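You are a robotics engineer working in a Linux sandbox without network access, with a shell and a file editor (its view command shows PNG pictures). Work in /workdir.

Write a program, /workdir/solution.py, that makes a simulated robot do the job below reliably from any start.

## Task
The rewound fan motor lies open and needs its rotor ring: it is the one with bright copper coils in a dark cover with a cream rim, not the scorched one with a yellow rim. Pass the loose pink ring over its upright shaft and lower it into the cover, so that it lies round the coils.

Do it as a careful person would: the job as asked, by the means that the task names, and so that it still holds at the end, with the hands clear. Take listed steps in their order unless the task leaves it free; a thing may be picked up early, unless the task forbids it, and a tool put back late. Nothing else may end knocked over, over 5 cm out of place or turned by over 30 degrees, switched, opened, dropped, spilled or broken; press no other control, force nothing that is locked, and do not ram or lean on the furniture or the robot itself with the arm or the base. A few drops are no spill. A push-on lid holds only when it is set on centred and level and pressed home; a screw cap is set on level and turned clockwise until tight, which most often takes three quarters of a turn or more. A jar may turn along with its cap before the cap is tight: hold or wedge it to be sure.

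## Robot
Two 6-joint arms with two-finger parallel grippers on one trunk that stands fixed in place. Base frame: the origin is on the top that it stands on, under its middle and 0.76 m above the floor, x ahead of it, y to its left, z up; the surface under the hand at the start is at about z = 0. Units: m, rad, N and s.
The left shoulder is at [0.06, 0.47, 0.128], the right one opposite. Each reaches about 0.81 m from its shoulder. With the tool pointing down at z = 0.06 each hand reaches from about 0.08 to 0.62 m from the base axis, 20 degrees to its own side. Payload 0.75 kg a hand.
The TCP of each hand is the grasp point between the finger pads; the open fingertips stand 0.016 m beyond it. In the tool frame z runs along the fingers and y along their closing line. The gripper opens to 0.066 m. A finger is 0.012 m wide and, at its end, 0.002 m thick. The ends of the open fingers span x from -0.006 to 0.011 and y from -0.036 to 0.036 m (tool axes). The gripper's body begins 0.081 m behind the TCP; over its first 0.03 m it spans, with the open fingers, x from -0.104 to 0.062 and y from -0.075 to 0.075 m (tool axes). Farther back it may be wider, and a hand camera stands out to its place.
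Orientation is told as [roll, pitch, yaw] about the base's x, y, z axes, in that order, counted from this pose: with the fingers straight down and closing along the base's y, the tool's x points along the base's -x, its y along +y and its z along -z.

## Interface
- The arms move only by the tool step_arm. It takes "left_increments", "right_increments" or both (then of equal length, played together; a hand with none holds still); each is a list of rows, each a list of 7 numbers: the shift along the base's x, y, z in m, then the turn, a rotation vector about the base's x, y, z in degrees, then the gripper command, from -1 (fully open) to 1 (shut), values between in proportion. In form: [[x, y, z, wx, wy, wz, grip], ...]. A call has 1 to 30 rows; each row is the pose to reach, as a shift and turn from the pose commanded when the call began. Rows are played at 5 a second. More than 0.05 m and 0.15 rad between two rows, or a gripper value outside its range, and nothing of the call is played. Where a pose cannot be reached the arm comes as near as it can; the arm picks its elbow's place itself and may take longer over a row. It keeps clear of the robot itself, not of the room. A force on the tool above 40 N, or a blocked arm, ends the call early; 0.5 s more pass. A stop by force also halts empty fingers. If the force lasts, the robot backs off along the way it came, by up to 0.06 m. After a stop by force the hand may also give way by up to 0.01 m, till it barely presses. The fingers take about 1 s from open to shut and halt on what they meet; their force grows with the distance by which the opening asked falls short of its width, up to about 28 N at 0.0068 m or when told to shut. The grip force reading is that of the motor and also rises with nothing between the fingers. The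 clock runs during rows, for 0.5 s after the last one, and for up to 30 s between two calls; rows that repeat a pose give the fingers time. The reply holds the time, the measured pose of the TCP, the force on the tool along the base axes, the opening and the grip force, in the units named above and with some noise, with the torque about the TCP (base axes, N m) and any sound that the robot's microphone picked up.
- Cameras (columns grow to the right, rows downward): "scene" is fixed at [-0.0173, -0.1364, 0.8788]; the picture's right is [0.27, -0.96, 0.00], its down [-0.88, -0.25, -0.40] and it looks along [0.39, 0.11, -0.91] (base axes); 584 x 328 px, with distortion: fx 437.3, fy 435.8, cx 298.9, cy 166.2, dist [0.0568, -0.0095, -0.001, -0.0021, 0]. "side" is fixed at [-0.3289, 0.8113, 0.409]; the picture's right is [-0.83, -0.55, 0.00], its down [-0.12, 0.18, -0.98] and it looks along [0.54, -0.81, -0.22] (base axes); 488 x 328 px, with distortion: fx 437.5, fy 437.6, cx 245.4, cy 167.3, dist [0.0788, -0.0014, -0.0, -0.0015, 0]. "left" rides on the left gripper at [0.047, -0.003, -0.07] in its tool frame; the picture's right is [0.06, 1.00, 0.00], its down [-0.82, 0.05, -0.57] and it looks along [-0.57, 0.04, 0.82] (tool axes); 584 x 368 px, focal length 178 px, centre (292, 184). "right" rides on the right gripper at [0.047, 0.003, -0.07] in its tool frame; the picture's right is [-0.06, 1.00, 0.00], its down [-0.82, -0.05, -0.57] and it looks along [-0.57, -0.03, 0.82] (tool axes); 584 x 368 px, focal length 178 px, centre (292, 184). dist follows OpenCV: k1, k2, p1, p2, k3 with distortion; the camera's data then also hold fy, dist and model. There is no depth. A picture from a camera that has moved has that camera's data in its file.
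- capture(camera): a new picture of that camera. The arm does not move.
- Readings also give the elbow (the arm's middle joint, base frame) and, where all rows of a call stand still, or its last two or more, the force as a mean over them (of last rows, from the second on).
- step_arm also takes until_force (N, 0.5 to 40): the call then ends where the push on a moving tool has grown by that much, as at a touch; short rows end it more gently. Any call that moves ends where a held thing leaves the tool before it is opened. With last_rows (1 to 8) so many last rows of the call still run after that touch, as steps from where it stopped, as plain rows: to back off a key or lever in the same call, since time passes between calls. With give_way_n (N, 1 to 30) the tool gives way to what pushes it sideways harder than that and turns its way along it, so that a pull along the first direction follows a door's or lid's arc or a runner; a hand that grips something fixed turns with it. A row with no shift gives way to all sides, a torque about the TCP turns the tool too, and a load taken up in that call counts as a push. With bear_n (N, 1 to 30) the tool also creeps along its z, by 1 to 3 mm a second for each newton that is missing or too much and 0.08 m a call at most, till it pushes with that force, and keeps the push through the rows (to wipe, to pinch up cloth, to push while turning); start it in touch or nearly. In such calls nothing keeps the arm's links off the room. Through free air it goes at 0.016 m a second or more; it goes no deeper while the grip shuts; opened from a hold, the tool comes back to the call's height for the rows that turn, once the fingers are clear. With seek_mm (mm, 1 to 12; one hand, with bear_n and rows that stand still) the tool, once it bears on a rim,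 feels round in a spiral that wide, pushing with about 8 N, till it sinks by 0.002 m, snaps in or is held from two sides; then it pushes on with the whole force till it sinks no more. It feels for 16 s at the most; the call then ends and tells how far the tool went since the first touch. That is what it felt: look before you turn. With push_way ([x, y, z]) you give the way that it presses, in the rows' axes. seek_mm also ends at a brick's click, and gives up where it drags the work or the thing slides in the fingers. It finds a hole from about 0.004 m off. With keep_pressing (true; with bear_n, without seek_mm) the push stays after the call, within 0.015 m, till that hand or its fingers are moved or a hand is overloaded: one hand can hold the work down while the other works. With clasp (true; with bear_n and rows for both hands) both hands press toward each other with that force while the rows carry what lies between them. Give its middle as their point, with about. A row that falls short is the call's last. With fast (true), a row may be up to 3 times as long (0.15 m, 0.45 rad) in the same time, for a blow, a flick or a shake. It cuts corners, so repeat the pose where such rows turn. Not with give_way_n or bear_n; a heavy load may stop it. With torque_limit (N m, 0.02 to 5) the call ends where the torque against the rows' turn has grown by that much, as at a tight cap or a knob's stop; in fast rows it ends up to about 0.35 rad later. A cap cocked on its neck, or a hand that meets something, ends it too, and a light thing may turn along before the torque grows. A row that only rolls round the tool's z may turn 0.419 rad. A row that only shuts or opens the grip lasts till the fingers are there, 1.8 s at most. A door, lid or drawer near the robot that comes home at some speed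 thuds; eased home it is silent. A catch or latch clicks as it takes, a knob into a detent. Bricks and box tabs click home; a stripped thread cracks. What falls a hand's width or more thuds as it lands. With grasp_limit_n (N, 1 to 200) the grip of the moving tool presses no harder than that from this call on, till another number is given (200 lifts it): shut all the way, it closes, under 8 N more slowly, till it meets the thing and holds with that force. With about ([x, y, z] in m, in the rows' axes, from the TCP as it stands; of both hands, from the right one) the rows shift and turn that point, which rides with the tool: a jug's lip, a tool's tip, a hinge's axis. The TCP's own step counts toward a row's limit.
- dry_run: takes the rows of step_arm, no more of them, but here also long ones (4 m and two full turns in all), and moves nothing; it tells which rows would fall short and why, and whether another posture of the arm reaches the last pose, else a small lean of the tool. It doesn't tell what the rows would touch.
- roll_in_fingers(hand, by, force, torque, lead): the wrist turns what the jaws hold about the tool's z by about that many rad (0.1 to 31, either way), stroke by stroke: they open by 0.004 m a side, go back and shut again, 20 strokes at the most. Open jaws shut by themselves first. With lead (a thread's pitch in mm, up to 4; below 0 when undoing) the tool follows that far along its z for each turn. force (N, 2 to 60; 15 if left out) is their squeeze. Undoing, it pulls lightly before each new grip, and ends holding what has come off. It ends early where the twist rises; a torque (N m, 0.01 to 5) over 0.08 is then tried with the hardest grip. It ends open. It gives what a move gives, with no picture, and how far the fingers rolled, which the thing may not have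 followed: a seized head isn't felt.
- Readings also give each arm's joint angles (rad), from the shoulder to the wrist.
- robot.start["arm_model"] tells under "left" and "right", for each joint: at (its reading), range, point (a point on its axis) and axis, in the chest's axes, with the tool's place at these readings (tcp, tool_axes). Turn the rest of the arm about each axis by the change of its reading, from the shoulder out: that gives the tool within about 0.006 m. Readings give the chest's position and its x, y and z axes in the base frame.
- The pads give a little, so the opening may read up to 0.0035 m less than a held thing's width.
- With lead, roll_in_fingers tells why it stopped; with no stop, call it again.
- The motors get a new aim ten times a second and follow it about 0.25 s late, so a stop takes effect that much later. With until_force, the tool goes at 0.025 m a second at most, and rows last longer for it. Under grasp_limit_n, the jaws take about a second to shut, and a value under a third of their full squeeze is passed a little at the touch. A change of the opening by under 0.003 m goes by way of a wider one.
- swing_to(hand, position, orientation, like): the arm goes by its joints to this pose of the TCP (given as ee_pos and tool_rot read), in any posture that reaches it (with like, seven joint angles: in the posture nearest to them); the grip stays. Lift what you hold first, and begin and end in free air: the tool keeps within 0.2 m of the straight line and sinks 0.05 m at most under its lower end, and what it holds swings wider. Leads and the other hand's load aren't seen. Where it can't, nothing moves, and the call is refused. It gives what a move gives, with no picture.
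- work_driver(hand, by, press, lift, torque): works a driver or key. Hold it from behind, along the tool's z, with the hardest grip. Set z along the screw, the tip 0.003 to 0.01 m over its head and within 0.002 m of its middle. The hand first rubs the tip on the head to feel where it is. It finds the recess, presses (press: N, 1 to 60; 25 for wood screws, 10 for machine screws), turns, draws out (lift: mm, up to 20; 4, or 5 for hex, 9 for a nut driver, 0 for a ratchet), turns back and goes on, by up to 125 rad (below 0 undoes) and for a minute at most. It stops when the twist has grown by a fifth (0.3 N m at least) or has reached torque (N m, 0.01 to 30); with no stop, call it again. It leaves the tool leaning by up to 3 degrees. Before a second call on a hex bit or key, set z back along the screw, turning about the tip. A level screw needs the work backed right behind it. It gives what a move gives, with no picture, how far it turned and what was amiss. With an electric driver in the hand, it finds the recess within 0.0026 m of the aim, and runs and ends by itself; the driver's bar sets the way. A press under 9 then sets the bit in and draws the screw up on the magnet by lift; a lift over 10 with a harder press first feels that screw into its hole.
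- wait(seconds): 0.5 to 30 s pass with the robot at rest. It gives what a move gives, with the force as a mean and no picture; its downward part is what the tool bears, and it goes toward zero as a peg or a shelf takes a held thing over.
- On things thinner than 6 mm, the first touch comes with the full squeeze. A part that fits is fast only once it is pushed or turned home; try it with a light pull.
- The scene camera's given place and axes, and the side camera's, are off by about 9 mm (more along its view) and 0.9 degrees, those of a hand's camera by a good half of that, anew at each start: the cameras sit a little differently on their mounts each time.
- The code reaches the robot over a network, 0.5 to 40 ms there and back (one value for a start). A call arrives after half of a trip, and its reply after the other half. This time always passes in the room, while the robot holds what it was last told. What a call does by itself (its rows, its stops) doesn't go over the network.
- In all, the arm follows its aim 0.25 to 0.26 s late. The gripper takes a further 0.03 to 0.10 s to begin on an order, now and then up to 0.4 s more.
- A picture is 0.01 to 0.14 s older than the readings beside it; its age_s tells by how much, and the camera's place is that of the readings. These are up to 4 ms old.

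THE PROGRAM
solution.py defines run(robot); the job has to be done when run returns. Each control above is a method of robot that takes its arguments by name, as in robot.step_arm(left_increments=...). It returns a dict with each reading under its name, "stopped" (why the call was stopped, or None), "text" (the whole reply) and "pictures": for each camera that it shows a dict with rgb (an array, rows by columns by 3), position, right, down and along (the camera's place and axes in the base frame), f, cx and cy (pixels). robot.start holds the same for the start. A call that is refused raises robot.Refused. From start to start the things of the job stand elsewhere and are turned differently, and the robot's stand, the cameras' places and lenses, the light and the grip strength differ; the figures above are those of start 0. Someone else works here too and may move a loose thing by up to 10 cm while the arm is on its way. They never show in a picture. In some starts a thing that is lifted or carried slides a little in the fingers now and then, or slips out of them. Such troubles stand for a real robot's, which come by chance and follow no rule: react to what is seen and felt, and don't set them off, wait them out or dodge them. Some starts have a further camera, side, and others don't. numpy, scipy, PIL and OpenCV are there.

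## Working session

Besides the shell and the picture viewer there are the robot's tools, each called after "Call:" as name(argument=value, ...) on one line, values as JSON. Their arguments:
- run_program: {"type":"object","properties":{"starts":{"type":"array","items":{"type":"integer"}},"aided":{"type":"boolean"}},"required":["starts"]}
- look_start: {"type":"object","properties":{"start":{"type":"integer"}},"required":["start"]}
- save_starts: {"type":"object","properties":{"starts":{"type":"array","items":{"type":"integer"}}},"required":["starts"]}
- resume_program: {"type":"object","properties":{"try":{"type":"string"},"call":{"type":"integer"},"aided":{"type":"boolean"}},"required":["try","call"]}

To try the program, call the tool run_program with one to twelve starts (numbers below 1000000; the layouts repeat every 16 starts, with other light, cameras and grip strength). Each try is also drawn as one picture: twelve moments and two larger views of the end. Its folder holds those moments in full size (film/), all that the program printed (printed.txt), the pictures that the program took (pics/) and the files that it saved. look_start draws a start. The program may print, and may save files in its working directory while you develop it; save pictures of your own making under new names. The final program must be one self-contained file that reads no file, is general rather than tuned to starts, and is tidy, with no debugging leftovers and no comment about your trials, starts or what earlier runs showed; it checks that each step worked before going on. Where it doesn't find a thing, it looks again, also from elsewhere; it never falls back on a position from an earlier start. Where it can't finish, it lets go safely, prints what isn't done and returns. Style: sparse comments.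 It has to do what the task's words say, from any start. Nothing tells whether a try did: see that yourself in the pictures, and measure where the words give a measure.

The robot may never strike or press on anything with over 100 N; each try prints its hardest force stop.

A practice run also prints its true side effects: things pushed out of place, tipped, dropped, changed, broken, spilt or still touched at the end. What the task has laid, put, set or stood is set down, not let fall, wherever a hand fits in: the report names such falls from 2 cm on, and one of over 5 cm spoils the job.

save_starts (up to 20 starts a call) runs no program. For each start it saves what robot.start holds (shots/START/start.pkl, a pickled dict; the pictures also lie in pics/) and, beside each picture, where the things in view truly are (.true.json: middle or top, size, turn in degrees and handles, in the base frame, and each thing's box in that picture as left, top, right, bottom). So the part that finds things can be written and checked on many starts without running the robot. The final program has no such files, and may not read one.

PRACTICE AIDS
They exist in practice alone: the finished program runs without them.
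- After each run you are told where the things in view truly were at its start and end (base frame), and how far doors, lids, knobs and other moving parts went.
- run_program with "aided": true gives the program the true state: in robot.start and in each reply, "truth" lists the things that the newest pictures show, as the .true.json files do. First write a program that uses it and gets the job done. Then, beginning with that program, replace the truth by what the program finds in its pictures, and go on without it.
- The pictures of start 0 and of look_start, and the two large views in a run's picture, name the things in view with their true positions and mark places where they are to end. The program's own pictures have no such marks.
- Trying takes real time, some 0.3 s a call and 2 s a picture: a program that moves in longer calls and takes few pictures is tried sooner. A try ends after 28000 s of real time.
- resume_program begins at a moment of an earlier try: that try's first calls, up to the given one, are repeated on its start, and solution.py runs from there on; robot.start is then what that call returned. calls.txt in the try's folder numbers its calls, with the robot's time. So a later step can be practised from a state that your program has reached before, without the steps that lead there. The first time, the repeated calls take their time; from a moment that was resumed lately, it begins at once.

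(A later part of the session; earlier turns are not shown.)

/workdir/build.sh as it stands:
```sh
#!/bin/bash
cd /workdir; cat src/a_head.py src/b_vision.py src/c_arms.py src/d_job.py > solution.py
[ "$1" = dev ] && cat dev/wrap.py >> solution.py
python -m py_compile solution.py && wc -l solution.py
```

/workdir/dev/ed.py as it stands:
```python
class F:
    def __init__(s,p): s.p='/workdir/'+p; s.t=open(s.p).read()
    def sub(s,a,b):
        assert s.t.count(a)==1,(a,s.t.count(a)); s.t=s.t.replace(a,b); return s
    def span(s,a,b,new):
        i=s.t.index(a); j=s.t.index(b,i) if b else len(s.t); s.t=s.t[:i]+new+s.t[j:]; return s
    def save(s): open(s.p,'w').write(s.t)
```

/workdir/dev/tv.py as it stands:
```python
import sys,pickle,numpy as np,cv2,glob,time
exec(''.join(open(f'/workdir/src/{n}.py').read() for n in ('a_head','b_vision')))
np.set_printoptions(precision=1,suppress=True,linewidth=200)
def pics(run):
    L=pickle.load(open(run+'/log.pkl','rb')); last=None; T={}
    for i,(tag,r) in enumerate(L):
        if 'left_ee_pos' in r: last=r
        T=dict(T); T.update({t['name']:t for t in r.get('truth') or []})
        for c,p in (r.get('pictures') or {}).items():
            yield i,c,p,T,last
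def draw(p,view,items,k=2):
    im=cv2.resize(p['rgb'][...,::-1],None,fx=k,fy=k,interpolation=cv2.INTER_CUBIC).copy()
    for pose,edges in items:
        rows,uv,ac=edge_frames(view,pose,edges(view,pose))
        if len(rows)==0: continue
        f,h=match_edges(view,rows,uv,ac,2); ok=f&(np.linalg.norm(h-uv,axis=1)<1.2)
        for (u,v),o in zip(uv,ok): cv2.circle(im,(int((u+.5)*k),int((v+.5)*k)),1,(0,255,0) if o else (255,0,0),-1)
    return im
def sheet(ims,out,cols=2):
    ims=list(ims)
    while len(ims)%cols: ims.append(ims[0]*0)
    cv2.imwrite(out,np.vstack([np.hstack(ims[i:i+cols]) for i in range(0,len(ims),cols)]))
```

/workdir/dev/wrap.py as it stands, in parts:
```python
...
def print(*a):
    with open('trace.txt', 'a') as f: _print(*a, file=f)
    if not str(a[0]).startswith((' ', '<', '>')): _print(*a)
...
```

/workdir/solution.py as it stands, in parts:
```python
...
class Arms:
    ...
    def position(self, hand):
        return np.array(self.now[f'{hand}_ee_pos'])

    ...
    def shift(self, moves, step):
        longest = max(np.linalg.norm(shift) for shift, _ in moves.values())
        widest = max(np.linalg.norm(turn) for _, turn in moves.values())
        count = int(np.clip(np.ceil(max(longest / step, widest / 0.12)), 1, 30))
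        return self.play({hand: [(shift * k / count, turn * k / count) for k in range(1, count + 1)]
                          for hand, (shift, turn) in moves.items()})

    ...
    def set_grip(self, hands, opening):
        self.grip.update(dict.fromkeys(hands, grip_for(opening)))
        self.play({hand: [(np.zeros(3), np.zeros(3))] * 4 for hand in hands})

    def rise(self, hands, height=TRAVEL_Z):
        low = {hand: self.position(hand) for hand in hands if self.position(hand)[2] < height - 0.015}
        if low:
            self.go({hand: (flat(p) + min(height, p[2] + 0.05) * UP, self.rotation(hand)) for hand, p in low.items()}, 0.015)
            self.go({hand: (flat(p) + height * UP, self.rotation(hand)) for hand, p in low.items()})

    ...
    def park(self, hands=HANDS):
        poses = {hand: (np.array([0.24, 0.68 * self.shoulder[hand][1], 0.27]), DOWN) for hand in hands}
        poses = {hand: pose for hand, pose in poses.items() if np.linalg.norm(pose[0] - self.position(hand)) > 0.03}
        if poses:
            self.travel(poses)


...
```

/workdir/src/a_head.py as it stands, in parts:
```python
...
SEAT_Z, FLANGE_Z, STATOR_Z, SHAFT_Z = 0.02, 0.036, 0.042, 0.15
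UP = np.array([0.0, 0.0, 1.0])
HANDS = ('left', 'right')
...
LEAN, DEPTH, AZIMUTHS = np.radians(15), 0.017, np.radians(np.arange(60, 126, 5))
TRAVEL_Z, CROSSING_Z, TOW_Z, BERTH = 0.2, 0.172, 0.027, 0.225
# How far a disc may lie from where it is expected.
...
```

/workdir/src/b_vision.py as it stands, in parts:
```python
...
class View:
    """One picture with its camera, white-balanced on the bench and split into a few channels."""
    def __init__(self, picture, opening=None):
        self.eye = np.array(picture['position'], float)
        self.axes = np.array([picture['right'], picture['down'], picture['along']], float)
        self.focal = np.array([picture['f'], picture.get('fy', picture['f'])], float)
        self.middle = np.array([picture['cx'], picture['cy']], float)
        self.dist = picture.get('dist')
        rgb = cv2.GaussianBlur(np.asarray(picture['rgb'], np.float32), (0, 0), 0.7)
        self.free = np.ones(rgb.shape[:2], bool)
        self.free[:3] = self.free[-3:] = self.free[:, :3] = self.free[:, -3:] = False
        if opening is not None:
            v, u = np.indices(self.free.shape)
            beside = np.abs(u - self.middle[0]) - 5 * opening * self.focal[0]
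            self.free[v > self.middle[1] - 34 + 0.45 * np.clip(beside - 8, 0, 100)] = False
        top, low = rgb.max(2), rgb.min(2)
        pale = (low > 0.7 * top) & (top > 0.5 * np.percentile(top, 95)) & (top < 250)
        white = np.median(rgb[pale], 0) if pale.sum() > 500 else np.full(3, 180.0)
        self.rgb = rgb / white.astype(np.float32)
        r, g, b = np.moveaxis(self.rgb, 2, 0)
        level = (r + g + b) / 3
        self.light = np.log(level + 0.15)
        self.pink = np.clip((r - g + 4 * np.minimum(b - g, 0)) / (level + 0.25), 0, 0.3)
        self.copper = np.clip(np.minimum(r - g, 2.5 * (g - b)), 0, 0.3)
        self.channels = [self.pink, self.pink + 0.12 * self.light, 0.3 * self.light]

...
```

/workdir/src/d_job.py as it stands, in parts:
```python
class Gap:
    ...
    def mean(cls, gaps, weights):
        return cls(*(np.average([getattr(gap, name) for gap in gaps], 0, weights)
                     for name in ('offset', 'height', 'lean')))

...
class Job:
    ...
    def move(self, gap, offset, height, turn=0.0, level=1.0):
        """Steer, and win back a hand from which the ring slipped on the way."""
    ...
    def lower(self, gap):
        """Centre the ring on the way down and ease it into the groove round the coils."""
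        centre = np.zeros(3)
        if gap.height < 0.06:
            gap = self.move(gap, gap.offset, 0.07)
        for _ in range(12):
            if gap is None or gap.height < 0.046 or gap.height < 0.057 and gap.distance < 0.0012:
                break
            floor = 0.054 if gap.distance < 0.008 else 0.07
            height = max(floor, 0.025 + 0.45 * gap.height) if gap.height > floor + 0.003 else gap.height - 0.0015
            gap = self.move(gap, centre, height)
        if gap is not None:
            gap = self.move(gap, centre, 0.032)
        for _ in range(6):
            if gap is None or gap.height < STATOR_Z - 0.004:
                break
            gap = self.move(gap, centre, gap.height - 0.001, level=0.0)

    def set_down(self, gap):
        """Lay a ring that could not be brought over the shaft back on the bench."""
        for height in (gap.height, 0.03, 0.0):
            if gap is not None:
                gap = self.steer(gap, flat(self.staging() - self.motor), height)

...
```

Call:
run_program(starts=[0,3,4,7,9,10,11,12], aided=true)

```text
start 0: the program ran to its end; ended at 113 s after 78 calls; force stops 0; side effects: none; picture: runs/020_start0/film.png
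truly, at the start (base frame, m): old fan rotor ring middle [0.351, -0.204, 0.012], turned 89.0 degrees; rewound fan bottom cover middle [0.34, 0.02, 0.018], turned 90.0 degrees; rewound fan stator middle [0.34, 0.02, 0.077], turned 90.0 degrees; plastic tub middle [0.35, -0.41, 0.043], turned 90.0 degrees; thin screwdriver middle [0.471, 0.076, 0.006], turned -143.0 degrees; hexagonal pot middle [0.493, 0.165, 0.02], turned 96.0 degrees; slot insulating paper middle [0.5, -0.212, 0.0]; grey fan top cover middle [0.308, 0.322, 0.073], turned 130.0 degrees; combination pliers handle middle [0.42, 0.257, 0.007], turned to 0.0 degrees (shut 0.0, open 32.0); leather wallet middle [0.528, -0.312, 0.014], turned 76.0 degrees; combination pliers middle [0.401, 0.264, 0.007], turned -144.0 degrees; grey fan stator middle [0.308, 0.322, 0.093], turned 130.0 degrees; grey fan bottom cover middle [0.308, 0.322, 0.034], turned 130.0 degrees; short screwdriver middle [0.474, 0.252, 0.01], turned -128.0 degrees; finned motor housing middle [0.592, -0.085, 0.067], turned 90.0 degrees; notebook middle [0.34, 0.359, 0.008], turned 50.0 degrees
truly, at the end (base frame, m): old fan rotor ring middle [0.342, 0.021, 0.032], turned 80.0 degrees; rewound fan bottom cover middle [0.341, 0.021, 0.018], turned 90.0 degrees; grey fan top cover middle [0.308, 0.322, 0.073], turned 130.0 degrees; grey fan stator middle [0.308, 0.322, 0.093], turned 130.0 degrees; grey fan bottom cover middle [0.308, 0.322, 0.034], turned 130.0 degrees; plastic tub middle [0.35, -0.41, 0.043], turned 90.0 degrees; notebook middle [0.34, 0.359, 0.008], turned 50.0 degrees; combination pliers middle [0.401, 0.264, 0.007], turned -144.0 degrees; combination pliers handle middle [0.42, 0.257, 0.007], turned to 0.0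 degrees (shut 0.0, open 32.0); steel scale pan middle [0.41, 0.496, 0.056], turned 90.0 degrees; tare key middle [0.254, 0.558, 0.021], slid to -0.0 (shut 0.0, open 0.002); wire scale middle [0.344, 0.525, 0.017], turned 70.0 degrees; pin punch middle [0.46, 0.35, 0.004], turned -137.0 degrees; short screwdriver middle [0.474, 0.252, 0.01], turned -128.0 degrees; old capacitor middle [0.478, 0.44, 0.01], turned 62.0 degrees; leather wallet middle [0.528, -0.312, 0.014], turned 76.0 degrees
truly, parts that move: combination pliers handle turns from 0 (shut) to 32 (open) degrees: 0 at the start, 0 to 0 on the way, 0 at the end; tare key slides from 0 (shut) to 2 (open) mm: -0 at the start, -0 to -0 on the way, -0 at the end
The ring lies round the coils.

start 3: the program ran to its end; ended at 105 s after 72 calls; force stops 0; side effects: none; picture: runs/020_start3/film.png
truly, at the start (base frame, m): old fan rotor ring middle [0.225, -0.119, 0.012], turned 81.0 degrees; rewound fan bottom cover middle [0.34, 0.12, 0.018], turned 90.0 degrees; rewound fan stator middle [0.34, 0.12, 0.077], turned 90.0 degrees; slot insulating paper middle [0.5, -0.112, 0.0]; finned motor housing middle [0.592, 0.015, 0.067], turned 90.0 degrees; plastic tub middle [0.35, -0.31, 0.043], turned 90.0 degrees; leather wallet middle [0.528, -0.212, 0.014], turned 76.0 degrees; grey fan top cover middle [0.308, 0.422, 0.073], turned 130.0 degrees; thin screwdriver middle [0.471, 0.176, 0.006], turned -143.0 degrees; hexagonal pot middle [0.493, 0.265, 0.02], turned 96.0 degrees; grey fan stator middle [0.308, 0.422, 0.093], turned 130.0 degrees; combination pliers handle middle [0.419, 0.358, 0.007], turned to 0.0 degrees (shut 0.0, open 32.0); grey fan bottom cover middle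 [0.308, 0.422, 0.034], turned 130.0 degrees; combination pliers middle [0.401, 0.364, 0.007], turned -144.0 degrees; short screwdriver middle [0.474, 0.352, 0.01], turned -128.0 degrees; notebook middle [0.34, 0.459, 0.008], turned 50.0 degrees
truly, at the end (base frame, m): old fan rotor ring middle [0.339, 0.12, 0.032], turned 60.0 degrees; rewound fan bottom cover middle [0.34, 0.12, 0.018], turned 90.0 degrees; grey fan top cover middle [0.308, 0.422, 0.073], turned 130.0 degrees; plastic tub middle [0.35, -0.31, 0.043], turned 90.0 degrees; grey fan bottom cover middle [0.308, 0.422, 0.034], turned 130.0 degrees; notebook middle [0.34, 0.459, 0.008], turned 50.0 degrees; combination pliers middle [0.401, 0.364, 0.007], turned -144.0 degrees; rewound fan stator middle [0.34, 0.12, 0.078], turned 90.0 degrees; combination pliers handle middle [0.419, 0.358, 0.007], turned to 0.0 degrees (shut 0.0, open 32.0); hexagonal pot middle [0.493, 0.265, 0.02], turned 96.0 degrees; short screwdriver middle [0.474, 0.352, 0.01], turned -128.0 degrees; pin punch middle [0.46, 0.45, 0.004], turned -137.0 degrees; thin screwdriver middle [0.471, 0.176, 0.006], turned -143.0 degrees; parts tray middle [0.43, -0.55, 0.013], turned 90.0 degrees; steel scale pan middle [0.41, 0.596, 0.056], turned 90.0 degrees; leather wallet middle [0.528, -0.212, 0.014], turned 76.0 degrees
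truly, parts that move: combination pliers handle turns from 0 (shut) to 32 (open) degrees: 0 at the start, 0 to 0 on the way, 0 at the end
The ring lies round the coils.

start 4: the program ran to its end; ended at 113 s after 77 calls; force stops 0; side effects: none; picture: runs/020_start4/film.png
truly, at the start (base frame, m): old fan rotor ring middle [0.268, -0.238, 0.012], turned -165.0 degrees; rewound fan bottom cover middle [0.34, 0.02, 0.018], turned 90.0 degrees; rewound fan stator middle [0.34, 0.02, 0.077], turned 90.0 degrees; hexagonal pot middle [0.493, 0.165, 0.02], turned 96.0 degrees; thin screwdriver middle [0.471, 0.076, 0.006], turned -143.0 degrees; grey fan top cover middle [0.308, 0.322, 0.073], turned 130.0 degrees; combination pliers handle middle [0.419, 0.258, 0.007], turned to 0.0 degrees (shut 0.0, open 32.0); grey fan stator middle [0.308, 0.322, 0.093], turned 130.0 degrees; combination pliers middle [0.401, 0.264, 0.007], turned -144.0 degrees; grey fan bottom cover middle [0.308, 0.322, 0.034], turned 130.0 degrees; short screwdriver middle [0.474, 0.252, 0.01], turned -128.0 degrees; plastic tub middle [0.35, -0.41, 0.043], turned 90.0 degrees; slot insulating paper middle [0.5, -0.212, 0.0]; notebook middle [0.34, 0.359, 0.008], turned 50.0 degrees; finned motor housing middle [0.592, -0.085, 0.067], turned 90.0 degrees; pin punch middle [0.46, 0.35, 0.004], turned -137.0 degrees
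truly, at the end (base frame, m): old fan rotor ring middle [0.342, 0.021, 0.032], turned 174.0 degrees; rewound fan bottom cover middle [0.341, 0.019, 0.018], turned 90.0 degrees; grey fan top cover middle [0.308, 0.322, 0.073], turned 130.0 degrees; grey fan stator middle [0.308, 0.322, 0.093], turned 130.0 degrees; grey fan bottom cover middle [0.308, 0.322, 0.034], turned 130.0 degrees; plastic tub middle [0.35, -0.41, 0.043], turned 90.0 degrees; notebook middle [0.34, 0.359, 0.008], turned 50.0 degrees; combination pliers middle [0.401, 0.264, 0.007], turned -144.0 degrees; combination pliers handle middle [0.419, 0.258, 0.007], turned to 0.0 degrees (shut 0.0, open 32.0); steel scale pan middle [0.41, 0.496, 0.056], turned 90.0 degrees; wire scale middle [0.343, 0.525, 0.017], turned 70.0 degrees; pin punch middle [0.46, 0.35, 0.004], turned -137.0 degrees; short screwdriver middle [0.474, 0.252, 0.01], turned -128.0 degrees; old capacitor middle [0.478, 0.44, 0.01], turned 62.0 degrees; leather wallet middle [0.528, -0.312, 0.014], turned 76.0 degrees; hexagonal pot middle [0.493, 0.165, 0.02], turned 96.0 degrees
truly, parts that move: combination pliers handle turns from 0 (shut) to 32 (open) degrees: 0 at the start, 0 to 0 on the way, 0 at the end
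The ring lies round the coils.

start 7: the program ran to its end; ended at 113 s after 76 calls; force stops 0; side effects: none; picture: runs/020_start7/film.png
truly, at the start (base frame, m): old fan rotor ring middle [0.281, -0.229, 0.012], turned -118.0 degrees; rewound fan bottom cover middle [0.34, 0.02, 0.018], turned 90.0 degrees; rewound fan stator middle [0.34, 0.02, 0.077], turned 90.0 degrees; thin screwdriver middle [0.471, 0.076, 0.006], turned -143.0 degrees; hexagonal pot middle [0.493, 0.165, 0.02], turned 96.0 degrees; combination pliers handle middle [0.419, 0.258, 0.007], turned to 0.0 degrees (shut 0.0, open 32.0); grey fan top cover middle [0.308, 0.322, 0.073], turned 130.0 degrees; combination pliers middle [0.401, 0.264, 0.007], turned -144.0 degrees; grey fan stator middle [0.308, 0.322, 0.093], turned 130.0 degrees; grey fan bottom cover middle [0.308, 0.322, 0.034], turned 130.0 degrees; short screwdriver middle [0.474, 0.252, 0.01], turned -128.0 degrees; finned motor housing middle [0.592, -0.085, 0.067], turned 90.0 degrees; plastic tub middle [0.35, -0.41, 0.043], turned 90.0 degrees; slot insulating paper middle [0.5, -0.212, 0.0]; notebook middle [0.34, 0.359, 0.008], turned 50.0 degrees; old fan top cover middle [0.653, 0.168, 0.057], turned 90.0 degrees
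truly, at the end (base frame, m): old fan rotor ring middle [0.341, 0.018, 0.032], turned -140.0 degrees; rewound fan bottom cover middle [0.34, 0.019, 0.018], turned 90.0 degrees; grey fan top cover middle [0.308, 0.322, 0.073], turned 130.0 degrees; grey fan stator middle [0.308, 0.322, 0.093], turned 130.0 degrees; grey fan bottom cover middle [0.308, 0.322, 0.034], turned 130.0 degrees; plastic tub middle [0.35, -0.41, 0.043], turned 90.0 degrees; notebook middle [0.34, 0.359, 0.008], turned 50.0 degrees; combination pliers middle [0.401, 0.264, 0.007], turned -144.0 degrees; combination pliers handle middle [0.419, 0.258, 0.007], turned to 0.0 degrees (shut 0.0, open 32.0); steel scale pan middle [0.41, 0.496, 0.056], turned 90.0 degrees; tare key middle [0.254, 0.558, 0.021], slid to -0.0 (shut 0.0, open 0.002); wire scale middle [0.343, 0.525, 0.017], turned 70.0 degrees; pin punch middle [0.46, 0.35, 0.004], turned -137.0 degrees; short screwdriver middle [0.474, 0.252, 0.01], turned -128.0 degrees; old capacitor middle [0.478, 0.44, 0.01], turned 62.0 degrees; leather wallet middle [0.528, -0.312, 0.014], turned 76.0 degrees
truly, parts that move: combination pliers handle turns from 0 (shut) to 32 (open) degrees: 0 at the start, 0 to 0 on the way, 0 at the end; tare key slides from 0 (shut) to 2 (open) mm: -0 at the start, -0 to -0 on the way, -0 at the end
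The ring lies round the coils.

start 9: the program ran to its end; ended at 115 s after 77 calls; force stops 0; side effects: none; picture: runs/020_start9/film.png
truly, at the start (base frame, m): old fan rotor ring middle [0.306, -0.132, 0.012], turned -89.0 degrees; rewound fan bottom cover middle [0.29, 0.07, 0.018], turned 90.0 degrees; rewound fan stator middle [0.29, 0.07, 0.077], turned 90.0 degrees; thin screwdriver middle [0.421, 0.126, 0.006], turned -143.0 degrees; hexagonal pot middle [0.443, 0.215, 0.02], turned 96.0 degrees; slot insulating paper middle [0.45, -0.162, 0.0]; plastic tub middle [0.3, -0.36, 0.043], turned 90.0 degrees; combination pliers handle middle [0.37, 0.307, 0.007], turned to 0.0 degrees (shut 0.0, open 32.0); leather wallet middle [0.478, -0.262, 0.014], turned 76.0 degrees; combination pliers middle [0.351, 0.314, 0.007], turned -144.0 degrees; finned motor housing middle [0.542, -0.035, 0.067], turned 90.0 degrees; grey fan top cover middle [0.258, 0.372, 0.073], turned 130.0 degrees; grey fan stator middle [0.258, 0.372, 0.093], turned 130.0 degrees; short screwdriver middle [0.424, 0.302, 0.01], turned -128.0 degrees; grey fan bottom cover middle [0.258, 0.372, 0.034], turned 130.0 degrees; old fan top cover middle [0.603, 0.218, 0.057], turned 90.0 degrees
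truly, at the end (base frame, m): old fan rotor ring middle [0.29, 0.071, 0.032], turned -125.0 degrees; rewound fan bottom cover middle [0.291, 0.07, 0.018], turned 90.0 degrees; grey fan top cover middle [0.258, 0.372, 0.073], turned 130.0 degrees; grey fan stator middle [0.258, 0.372, 0.093], turned 130.0 degrees; grey fan bottom cover middle [0.258, 0.372, 0.034], turned 130.0 degrees; plastic tub middle [0.3, -0.36, 0.043], turned 90.0 degrees; notebook middle [0.29, 0.409, 0.008], turned 50.0 degrees; combination pliers middle [0.351, 0.314, 0.007], turned -144.0 degrees; combination pliers handle middle [0.37, 0.307, 0.007], turned to 0.0 degrees (shut 0.0, open 32.0); short screwdriver middle [0.424, 0.302, 0.01], turned -128.0 degrees; pin punch middle [0.41, 0.4, 0.004], turned -137.0 degrees; hexagonal pot middle [0.443, 0.215, 0.02], turned 96.0 degrees; steel scale pan middle [0.36, 0.546, 0.056], turned 90.0 degrees; rewound fan stator middle [0.291, 0.07, 0.077], turned 90.0 degrees; leather wallet middle [0.478, -0.262, 0.014], turned 76.0 degrees; wire scale middle [0.294, 0.575, 0.017], turned 70.0 degrees
truly, parts that move: combination pliers handle turns from 0 (shut) to 32 (open) degrees: 0 at the start, 0 to 0 on the way, 0 at the end
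The ring lies round the coils.

start 10: the program ran to its end; ended at 95 s after 60 calls; force stops 0; side effects: none; picture: runs/020_start10/film.png
truly, at the start (base frame, m): old fan rotor ring middle [0.204, -0.101, 0.012], turned -99.0 degrees; rewound fan bottom cover middle [0.34, 0.12, 0.018], turned 90.0 degrees; rewound fan stator middle [0.34, 0.12, 0.077], turned 90.0 degrees; grey fan top cover middle [0.308, 0.422, 0.073], turned 130.0 degrees; grey fan stator middle [0.308, 0.422, 0.093], turned 130.0 degrees; plastic tub middle [0.35, -0.31, 0.043], turned 90.0 degrees; grey fan bottom cover middle [0.308, 0.422, 0.034], turned 130.0 degrees; slot insulating paper middle [0.5, -0.112, 0.0]; combination pliers handle middle [0.419, 0.358, 0.007], turned to 0.0 degrees (shut 0.0, open 32.0); hexagonal pot middle [0.493, 0.265, 0.02], turned 96.0 degrees; combination pliers middle [0.401, 0.364, 0.007], turned -144.0 degrees; thin screwdriver middle [0.471, 0.176, 0.006], turned -143.0 degrees; finned motor housing middle [0.592, 0.015, 0.067], turned 90.0 degrees; leather wallet middle [0.528, -0.212, 0.014], turned 76.0 degrees; notebook middle [0.34, 0.459, 0.008], turned 50.0 degrees; short screwdriver middle [0.474, 0.352, 0.01], turned -128.0 degrees
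truly, at the end (base frame, m): old fan rotor ring middle [0.341, 0.123, 0.032], turned -89.0 degrees; rewound fan bottom cover middle [0.34, 0.121, 0.018], turned 90.0 degrees; grey fan top cover middle [0.308, 0.422, 0.073], turned 130.0 degrees; grey fan stator middle [0.308, 0.422, 0.093], turned 130.0 degrees; plastic tub middle [0.35, -0.31, 0.043], turned 90.0 degrees; grey fan bottom cover middle [0.308, 0.422, 0.034], turned 130.0 degrees; notebook middle [0.34, 0.459, 0.008], turned 50.0 degrees; combination pliers middle [0.401, 0.364, 0.007], turned -144.0 degrees; combination pliers handle middle [0.419, 0.358, 0.007], turned to 0.0 degrees (shut 0.0, open 32.0); rewound fan stator middle [0.34, 0.121, 0.077], turned 90.0 degrees; hexagonal pot middle [0.493, 0.265, 0.02], turned 96.0 degrees; short screwdriver middle [0.474, 0.352, 0.01], turned -128.0 degrees; pin punch middle [0.46, 0.45, 0.004], turned -137.0 degrees; thin screwdriver middle [0.471, 0.176, 0.006], turned -143.0 degrees; steel scale pan middle [0.41, 0.596, 0.056], turned 90.0 degrees; parts tray middle [0.43, -0.55, 0.013], turned 90.0 degrees
truly, parts that move: combination pliers handle turns from 0 (shut) to 32 (open) degrees: 0 at the start, 0 to 0 on the way, 0 at the end
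The ring lies round the coils.

start 11: the program ran to its end; ended at 110 s after 76 calls; force stops 0; side effects: none; picture: runs/020_start11/film.png
truly, at the start (base frame, m): old fan rotor ring middle [0.35, -0.199, 0.012], turned -179.0 degrees; rewound fan bottom cover middle [0.34, 0.02, 0.018], turned 90.0 degrees; rewound fan stator middle [0.34, 0.02, 0.077], turned 90.0 degrees; plastic tub middle [0.35, -0.41, 0.043], turned 90.0 degrees; leather wallet middle [0.528, -0.312, 0.014], turned 76.0 degrees; slot insulating paper middle [0.5, -0.212, 0.0]; thin screwdriver middle [0.471, 0.076, 0.006], turned -143.0 degrees; hexagonal pot middle [0.493, 0.165, 0.02], turned 96.0 degrees; finned motor housing middle [0.592, -0.085, 0.067], turned 90.0 degrees; combination pliers handle middle [0.42, 0.257, 0.007], turned to 0.0 degrees (shut 0.0, open 32.0); grey fan top cover middle [0.308, 0.322, 0.073], turned 130.0 degrees; combination pliers middle [0.401, 0.264, 0.007], turned -144.0 degrees; grey fan stator middle [0.308, 0.322, 0.093], turned 130.0 degrees; grey fan bottom cover middle [0.308, 0.322, 0.034], turned 130.0 degrees; burnt fan stator middle [0.61, -0.47, 0.077], turned 110.0 degrees; short screwdriver middle [0.474, 0.252, 0.01], turned -128.0 degrees
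truly, at the end (base frame, m): old fan rotor ring middle [0.343, 0.02, 0.032], turned 170.0 degrees; rewound fan bottom cover middle [0.342, 0.021, 0.018], turned 90.0 degrees; grey fan top cover middle [0.308, 0.322, 0.073], turned 130.0 degrees; grey fan stator middle [0.308, 0.322, 0.093], turned 130.0 degrees; grey fan bottom cover middle [0.308, 0.322, 0.034], turned 130.0 degrees; plastic tub middle [0.35, -0.41, 0.043], turned 90.0 degrees; notebook middle [0.34, 0.359, 0.008], turned 50.0 degrees; combination pliers middle [0.401, 0.264, 0.007], turned -144.0 degrees; combination pliers handle middle [0.42, 0.257, 0.007], turned to 0.0 degrees (shut 0.0, open 32.0); steel scale pan middle [0.41, 0.496, 0.056], turned 90.0 degrees; wire scale middle [0.344, 0.525, 0.017], turned 70.0 degrees; pin punch middle [0.46, 0.35, 0.004], turned -137.0 degrees; short screwdriver middle [0.474, 0.252, 0.01], turned -128.0 degrees; old capacitor middle [0.478, 0.44, 0.01], turned 62.0 degrees; leather wallet middle [0.528, -0.312, 0.014], turned 76.0 degrees; slot insulating paper middle [0.5, -0.212, 0.0]
truly, parts that move: combination pliers handle turns from 0 (shut) to 32 (open) degrees: 0 at the start, 0 to 0 on the way, 0 at the end
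The ring lies round the coils.

start 12: the program ran to its end; ended at 147 s after 102 calls; force stops 0; side effects: none; picture: runs/020_start12/film.png
truly, at the start (base frame, m): old fan rotor ring middle [0.262, -0.187, 0.012], turned -100.0 degrees; rewound fan bottom cover middle [0.29, 0.02, 0.018], turned 90.0 degrees; rewound fan stator middle [0.29, 0.02, 0.077], turned 90.0 degrees; leather wallet middle [0.478, -0.312, 0.014], turned 76.0 degrees; slot insulating paper middle [0.45, -0.212, 0.0]; thin screwdriver middle [0.421, 0.076, 0.006], turned -143.0 degrees; hexagonal pot middle [0.443, 0.165, 0.02], turned 96.0 degrees; finned motor housing middle [0.542, -0.085, 0.067], turned 90.0 degrees; plastic tub middle [0.3, -0.41, 0.043], turned 90.0 degrees; combination pliers handle middle [0.37, 0.257, 0.007], turned to 0.0 degrees (shut 0.0, open 32.0); combination pliers middle [0.351, 0.264, 0.007], turned -144.0 degrees; grey fan top cover middle [0.258, 0.322, 0.073], turned 130.0 degrees; short screwdriver middle [0.424, 0.252, 0.01], turned -128.0 degrees; grey fan stator middle [0.258, 0.322, 0.093], turned 130.0 degrees; grey fan bottom cover middle [0.258, 0.322, 0.034], turned 130.0 degrees; old fan top cover middle [0.603, 0.168, 0.057], turned 90.0 degrees
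truly, at the end (base frame, m): old fan rotor ring middle [0.286, 0.018, 0.032], turned -122.0 degrees; rewound fan bottom cover middle [0.286, 0.019, 0.018], turned 91.0 degrees; grey fan top cover middle [0.258, 0.322, 0.073], turned 130.0 degrees; grey fan stator middle [0.258, 0.322, 0.093], turned 130.0 degrees; grey fan bottom cover middle [0.258, 0.322, 0.034], turned 130.0 degrees; plastic tub middle [0.3, -0.41, 0.043], turned 90.0 degrees; notebook middle [0.29, 0.359, 0.008], turned 50.0 degrees; combination pliers middle [0.351, 0.264, 0.007], turned -144.0 degrees; combination pliers handle middle [0.37, 0.257, 0.007], turned to 0.0 degrees (shut 0.0, open 32.0); steel scale pan middle [0.36, 0.496, 0.056], turned 90.0 degrees; pin punch middle [0.41, 0.35, 0.004], turned -137.0 degrees; wire scale middle [0.294, 0.525, 0.017], turned 70.0 degrees; short screwdriver middle [0.424, 0.252, 0.01], turned -128.0 degrees; tare key middle [0.204, 0.558, 0.021], slid to -0.0 (shut 0.0, open 0.002); leather wallet middle [0.478, -0.312, 0.014], turned 76.0 degrees; slot insulating paper middle [0.45, -0.212, 0.0]
truly, parts that move: combination pliers handle turns from 0 (shut) to 32 (open) degrees: 0 at the start, 0 to 0 on the way, 0 at the end; tare key slides from 0 (shut) to 2 (open) mm: -0 at the start, -0 to -0 on the way, -0 at the end
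The ring lies round the coils.
```

```bash
cd /workdir; grep -A70 '> thread' runs/020_start12/trace.txt | cut -c1-125 | head -48; cat > dev/sl.py <<'E'
import re,sys
for run in sys.argv[1:]:
    on=False; D={'l':[],'r':[]}; last=''
    for l in open(run+'/trace.txt'):
        if l.startswith('> thread'): on=True
        if l.startswith('< lower'): on=False
        m=re.match(r'  #\d+ (.) T\[\s*(-?\d+)\s+(-?\d+)\s+(-?\d+) t(\d+)\].* z(\d+) o',l)
        if on and m: D[m[1]].append(int(m[6])-int(m[4])); last=m.groups()[1:5]
    print(run[5:],'L',*D['l'][:9],'| R',*D['r'][:9],'| end',*last)
E
python dev/sl.py runs/020_*
```

```text
> thread #39 t51
  #40 l T[-135 -176   0 t0] [-135.6 -190.3 -0.7 l-0.2,1.9] r0.45/218 m0.00/0 z19 o12.0 F[-1  5  8]
  #41 r T[-135 -176   0 t0] [-132.9 -172.8 3.1 l0.3,1.3] r0.64/368 m0.00/0 z20 o12.1 F[ 4 -7 10]
  #43 l T[-127 -162  71 t1] [-127.7 -177.0 69.1 l-0.6,2.7] r0.44/160 m0.33/12 z82 o10.9 F[  1  -2 -10]
  #44 r T[-127 -162  72 t1] [-126.5 -156.0 73.9 l0.2,1.7] r0.66/383 m0.12/6 z92 o12.0 F[  0   4 -13]
  #46 l T[ -73  -98 178 t1] [-69.8 -100.8 175.4 l-0.8,0.6] r0.46/159 m0.75/90 z190 o11.0 F[  1   1 -11]
  #47 r T[ -72  -98 178 t0] [-71.0 -97.6 174.1 l0.1,-0.7] r0.62/352 m0.81/127 z200 o11.7 F[ -6 -15  -9]
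  #49 l T[   0    2 177 t2] [1.4 1.6 178.4 l0.0,-2.6] r0.46/181 m0.82/176 z194 o12.2 F[ 12 -12   0]
  #50 r T[   0    2 177 t2] [-1.1 3.6 177.8 l-0.7,-1.7] r0.62/345 m0.85/185 z196 o11.0 F[-11 -21  -8]
< thread [0.2 2.6 178.1 l-0.3,-2.2] az90/90 ['left', 'right']
> lower #50 t68
  #52 l T[  -2    4 117 t4] [-1.6 4.6 117.3 l-0.1,-3.8] r0.41/193 m0.81/193 z137 o13.5 F[3 1 1]
  #53 r T[  -3    4 116 t4] [-3.0 5.1 117.1 l-0.8,-3.2] r0.64/334 m0.85/210 z134 o10.7 F[0 0 6]
  #55 l T[  -1   -2  77 t3] [-0.5 -1.1 76.3 l0.4,-2.2] r0.43/201 m0.71/172 z95 o13.4 F[3 2 4]
  #56 r T[  -2   -2  76 t2] [-1.8 -0.8 76.2 l-0.3,-2.0] r0.54/298 m0.70/171 z95 o10.7 F[0 1 4]
  #58 l T[   0   -1  59 t2] [0.2 -0.2 58.6 l0.2,-1.3] r0.41/183 m0.65/137 z75 o13.0 F[3 1 4]
  #59 r T[  -1    0  58 t2] [-0.9 0.7 58.4 l-0.3,-1.6] r0.50/280 m0.70/147 z78 o11.0 F[ 0 -1  3]
  #61 l T[  -1   -1  54 t1] [0.1 -0.5 54.5 l-0.1,-0.7] r0.42/179 m0.67/123 z69 o12.6 F[2 1 4]
  #62 r T[  -1   -1  53 t1] [-1.4 -0.4 53.7 l-0.6,-0.4] r0.52/293 m0.70/76 z75 o11.3 F[-1 -3  3]
  #64 l T[   2    0  38 t2] [2.0 0.8 40.2 l0.1,-0.3] r0.16/85 m0.62/23 z54 o12.9 F[ 2  7 21]
  #65 l T[   2    0  38 t2] [2.0 0.8 40.2 l0.1,-0.3] r0.19/77 m0.65/24 z54 o12.9 F[ 2  7 21]
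  #66 r T[   2    0  38 t2] [1.7 -0.3 38.5 l-0.4,-1.1] r0.48/264 m0.70/31 z58 o10.8 F[ 0 -4 10]
  #68 l T[   1    0  38 t2] [3.3 -0.0 40.8 l-0.1,0.2] r0.25/77 m0.57/21 z54 o13.2 F[ 4  4 20]
  #69 l T[   1    0  38 t2] [3.3 -0.0 40.8 l-0.1,0.2] r0.25/78 m0.62/23 z54 o13.2 F[ 4  4 20]
  #70 r T[   1    0  38 t2] [2.0 -0.6 39.0 l-0.7,-0.9] r0.44/243 m0.61/27 z58 o10.8 F[ 6  0 14]
  #72 l T[   1    0  38 t2] [3.7 -0.1 41.3 l-0.4,0.6] r0.28/92 m0.54/49 z54 o13.3 F[10 -1 18]
  #73 l T[   1    0  38 t2] [3.7 -0.1 41.3 l-0.4,0.6] r0.27/86 m0.71/32 z54 o13.3 F[10 -1 18]
  #74 r T[   1   -1  38 t2] [2.4 -0.2 38.6 l-0.9,-1.3] r0.45/250 m0.64/28 z58 o10.8 F[ 4 -3 14]
  #76 l T[   1    0  38 t2] [3.8 0.1 41.5 l-0.7,0.7] r0.27/89 m0.56/31 z54 o13.3 F[11 -1 18]
  #77 l T[   1    0  38 t2] [3.8 0.1 41.5 l-0.7,0.7] r0.18/76 m0.53/35 z54 o13.3 F[11 -1 18]
  #78 r T[   1    0  38 t2] [1.9 0.1 38.6 l-0.7,-1.2] r0.46/259 m0.66/29 z58 o10.9 F[ 5 -2 17]
  #80 l T[   2    0  37 t2] [3.5 0.2 41.7 l-0.9,0.8] r0.28/93 m0.55/27 z54 o13.4 F[10  3 21]
  #81 l T[   2    0  37 t2] [3.5 0.2 41.7 l-0.9,0.8] r0.27/91 m0.42/46 z54 o13.4 F[10  3 21]
  #82 r T[   2    0  37 t2] [1.8 0.7 38.3 l-1.1,-1.6] r0.46/260 m0.66/29 z58 o11.3 F[ 9  1 16]
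  #84 l T[   2    0  37 t2] [3.0 0.3 41.5 l-1.0,0.8] r0.24/81 m0.46/39 z54 o13.4 F[10  4 20]
  #85 l T[   2    0  37 t2] [3.0 0.3 41.5 l-1.0,0.8] r0.25/85 m0.50/25 z54 o13.4 F[10  4 20]
  #86 r T[   1    0  37 t2] [1.2 0.5 38.3 l-0.9,-1.4] r0.43/243 m0.57/25 z58 o11.3 F[ 7 -3 15]
  #88 l T[   1    0  37 t2] [2.5 0.3 41.6 l-1.3,0.9] r0.28/94 m0.50/24 z54 o13.4 F[13  4 19]
  #89 l T[   1    0  37 t2] [2.5 0.3 41.6 l-1.3,0.9] r0.26/88 m0.52/27 z54 o13.4 F[13  4 19]
  #90 r T[   1    0  37 t2] [1.0 0.3 37.9 l-1.1,-1.5] r0.42/237 m0.73/32 z58 o11.2 F[ 8  0 18]
< lower None az90/90 ['left', 'right']
> inspect #93 t133
  #96 l T[   0   -1  20 t0] [2.0 2.2 25.7 l0.0,-2.2] r0.38/149 r0.37/145 r0.38/149 m0.88/96 z144 o19.4 F[  9 -12   2]
  #97 r T[   0   -1  20 t0] [1.3 -1.3 23.1 l1.1,0.5] r0.51/152 r0.56/167 r0.58/175 m0.80/99 z145 o20.2 F[10 16  3]
< inspect [1.6 0.5 24.4 l0.5,-0.9] az90/90 []
The ring lies round the coils.
020_start0 L 20 16 15 21 23 26 24 22 21 | R 20 23 25 19 20 20 19 21 23 | end 1 0 33 1
020_start10 L 22 17 16 20 26 26 31 27 28 | R 23 29 33 28 29 30 34 33 34 | end 1 1 33 1
020_start11 L 18 11 11 21 21 22 21 20 20 | R 22 28 31 24 26 28 30 30 31 | end -1 0 31 0
020_start12 L 19 11 12 17 20 18 16 15 16 | R 20 20 22 19 18 19 20 22 20 | end 1 0 37 2
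020_start3 L 22 20 12 22 24 24 23 22 | R 22 23 30 22 23 23 25 25 | end 0 0 34 0
020_start4 L 23 16 17 26 25 28 27 25 22 | R 21 27 26 17 21 18 19 21 24 | end 1 1 34 0
020_start7 L 21 17 18 24 24 29 27 25 24 | R 22 25 26 22 24 20 23 24 24 | end 0 0 33 1
020_start9 L 19 17 15 23 25 26 24 23 23 | R 22 23 26 20 19 20 21 23 22 | end 0 0 32 0
```

```bash
cd /workdir; export OMP_NUM_THREADS=1; for d in runs/020_*; do echo $d $(sed '/> thread/q' $d/trace.txt | grep -o 'T\[[^]]*\]' | tr -s ' ' | uniq); done; cat > dev/ov2.py <<'E'
exec(open('/workdir/dev/tv.py').read())
run=sys.argv[1]; idx=list(map(int,sys.argv[2:])); L=pickle.load(open(run+'/log.pkl','rb')); ims=[]
for i,c,p,T,last in pics(run):
    if i in idx:
        f=L[i][1].get('fit'); v=View(p,last.get(c+'_opening'))
        ims.append(cv2.resize(draw(p,v,[(f[0],ring_edges),(f[1],partial(motor_edges,ring=f[0]))] if f else [])[:520],None,fx=.7,fy=.7,interpolation=cv2.INTER_AREA))
sheet(ims,'/workdir/dev/m.png',2)
E
python dev/ov2.py runs/020_start12 61 64 66 96
```

```text
runs/020_start0 T[ 11 -224 0 t0] T[-123 -179 0 t0]
runs/020_start10 T[-136 -221 0 t0]
runs/020_start11 T[ 10 -219 0 t0] T[ -64 -197 0 t0] T[-151 -185 0 t0]
runs/020_start12 T[ -28 -207 0 t0] T[-134 -177 0 t0]
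runs/020_start3 T[-115 -239 0 t0] T[-141 -178 0 t0]
runs/020_start4 T[ -72 -258 0 t0] T[-136 -187 0 t0]
runs/020_start7 T[ -59 -249 0 t0] T[-111 -185 0 t0]
runs/020_start9 T[ 16 -202 0 t0] T[-110 -187 0 t0]
```

View /workdir/dev/m.png

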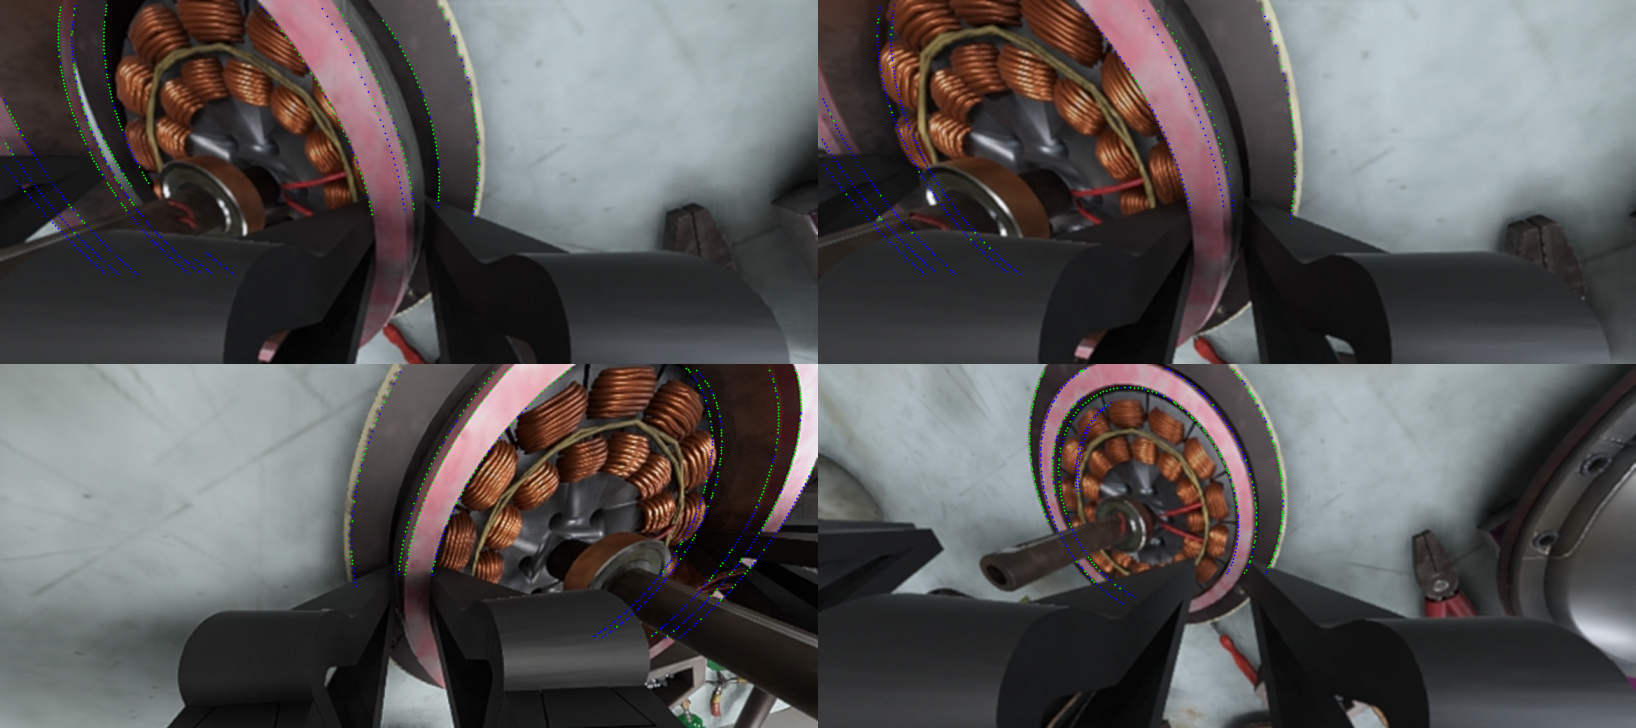

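```bash
cd /workdir; python - <<'E'
exec(open('/workdir/dev/ed.py').read())
f=F('src/b_vision.py')
f.sub("0.45 * np.clip(beside - 8, 0, 100)] = False","0.45 * np.clip(beside - 8, 0, 45) + np.maximum(beside - 200, 0)] = False").save()
f=F('src/d_job.py')
f.span("""        if gap is not None:
            gap = self.move(gap, centre, 0.032)""","    def set_down",'''        if gap is not None:
            room = np.mean([self.arms.position(hand)[2] for hand in self.holders]) - LOWEST_TCP
            gap = self.move(gap, centre, np.clip(gap.height - room, 0.024, 0.036))
        for _ in range(4):
            if gap is None or gap.height < STATOR_Z - 0.0025 or gap.distance < 0.0012:
                break
            gap = self.move(gap, centre, gap.height - 0.001, level=0.0)

''').save()
f=F('src/a_head.py')
f.sub("TRAVEL_Z, CROSSING_Z, TOW_Z, BERTH = 0.2, 0.172, 0.027, 0.225","TRAVEL_Z, CROSSING_Z, TOW_Z, LOWEST_TCP, BERTH = 0.2, 0.172, 0.027, 0.055, 0.225").save()
E
cat > dev/scen.py <<'E'
import pickle,sys
# usage: scen.py start:hands:step[:norejoin] ...   (step = number of the carry move after which the hands open)
M={}
for a in sys.argv[1:]:
    s,*r=a.split(':'); S=pickle.load(open(f'/workdir/shots/{s}/start.pkl','rb'))
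    M[tuple(round(float(x),3) for x in S['pictures']['scene']['position'])]=r
print('''
SCEN = %r
_steer = Job.steer; CNT = [0]
def steer(s, gap, offset, height, *a, **k):
    sc = SCEN.get(tuple(round(float(x), 3) for x in s.arms.robot.start['pictures']['scene']['position']))
    CNT[0] += 1
    if sc and sc[0] == 'off' and not getattr(s, 'did', 0) and height < 0.1 and gap.distance < 0.07:
        offset = np.array([float(sc[1]), float(sc[2]), 0]) / 1e3
        gap = _steer(s, gap, offset, 0.075); gap = _steer(s, gap, offset, float(sc[3]) / 1e3); s.did = 1
        s.arms.set_grip(s.holders, 0.02); s.holders = []; print('> TEST put off'); return None
    if sc and sc[0] != 'off' and CNT[0] == int(sc[1]):
        m = s.measure
        def measure():
            s.measure = m; hands = [h for h in HANDS if h[0] in sc[0]]; print('> TEST drop', hands)
            s.arms.set_grip(hands, 0.03); s.arms.shift({h: (0.015 * UP, np.zeros(3)) for h in hands}, 0.01); s.arms.set_grip(hands, 0.0)
            if len(sc) > 2: s.arms.stretch0 = 1; s.rejoin = lambda g, h: (s.arms.rise([h], 0.26), s.arms.park([h]))
            return m()
        s.measure = measure
    return _steer(s, gap, offset, height, *a, **k)
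Job.steer = steer
'''%M)
E
./build.sh dev; python dev/scen.py 2:l:1 3:r:2 4:r:3 7:l:4 >> solution.py; python -m py_compile solution.py
```

```text
889 solution.py
```

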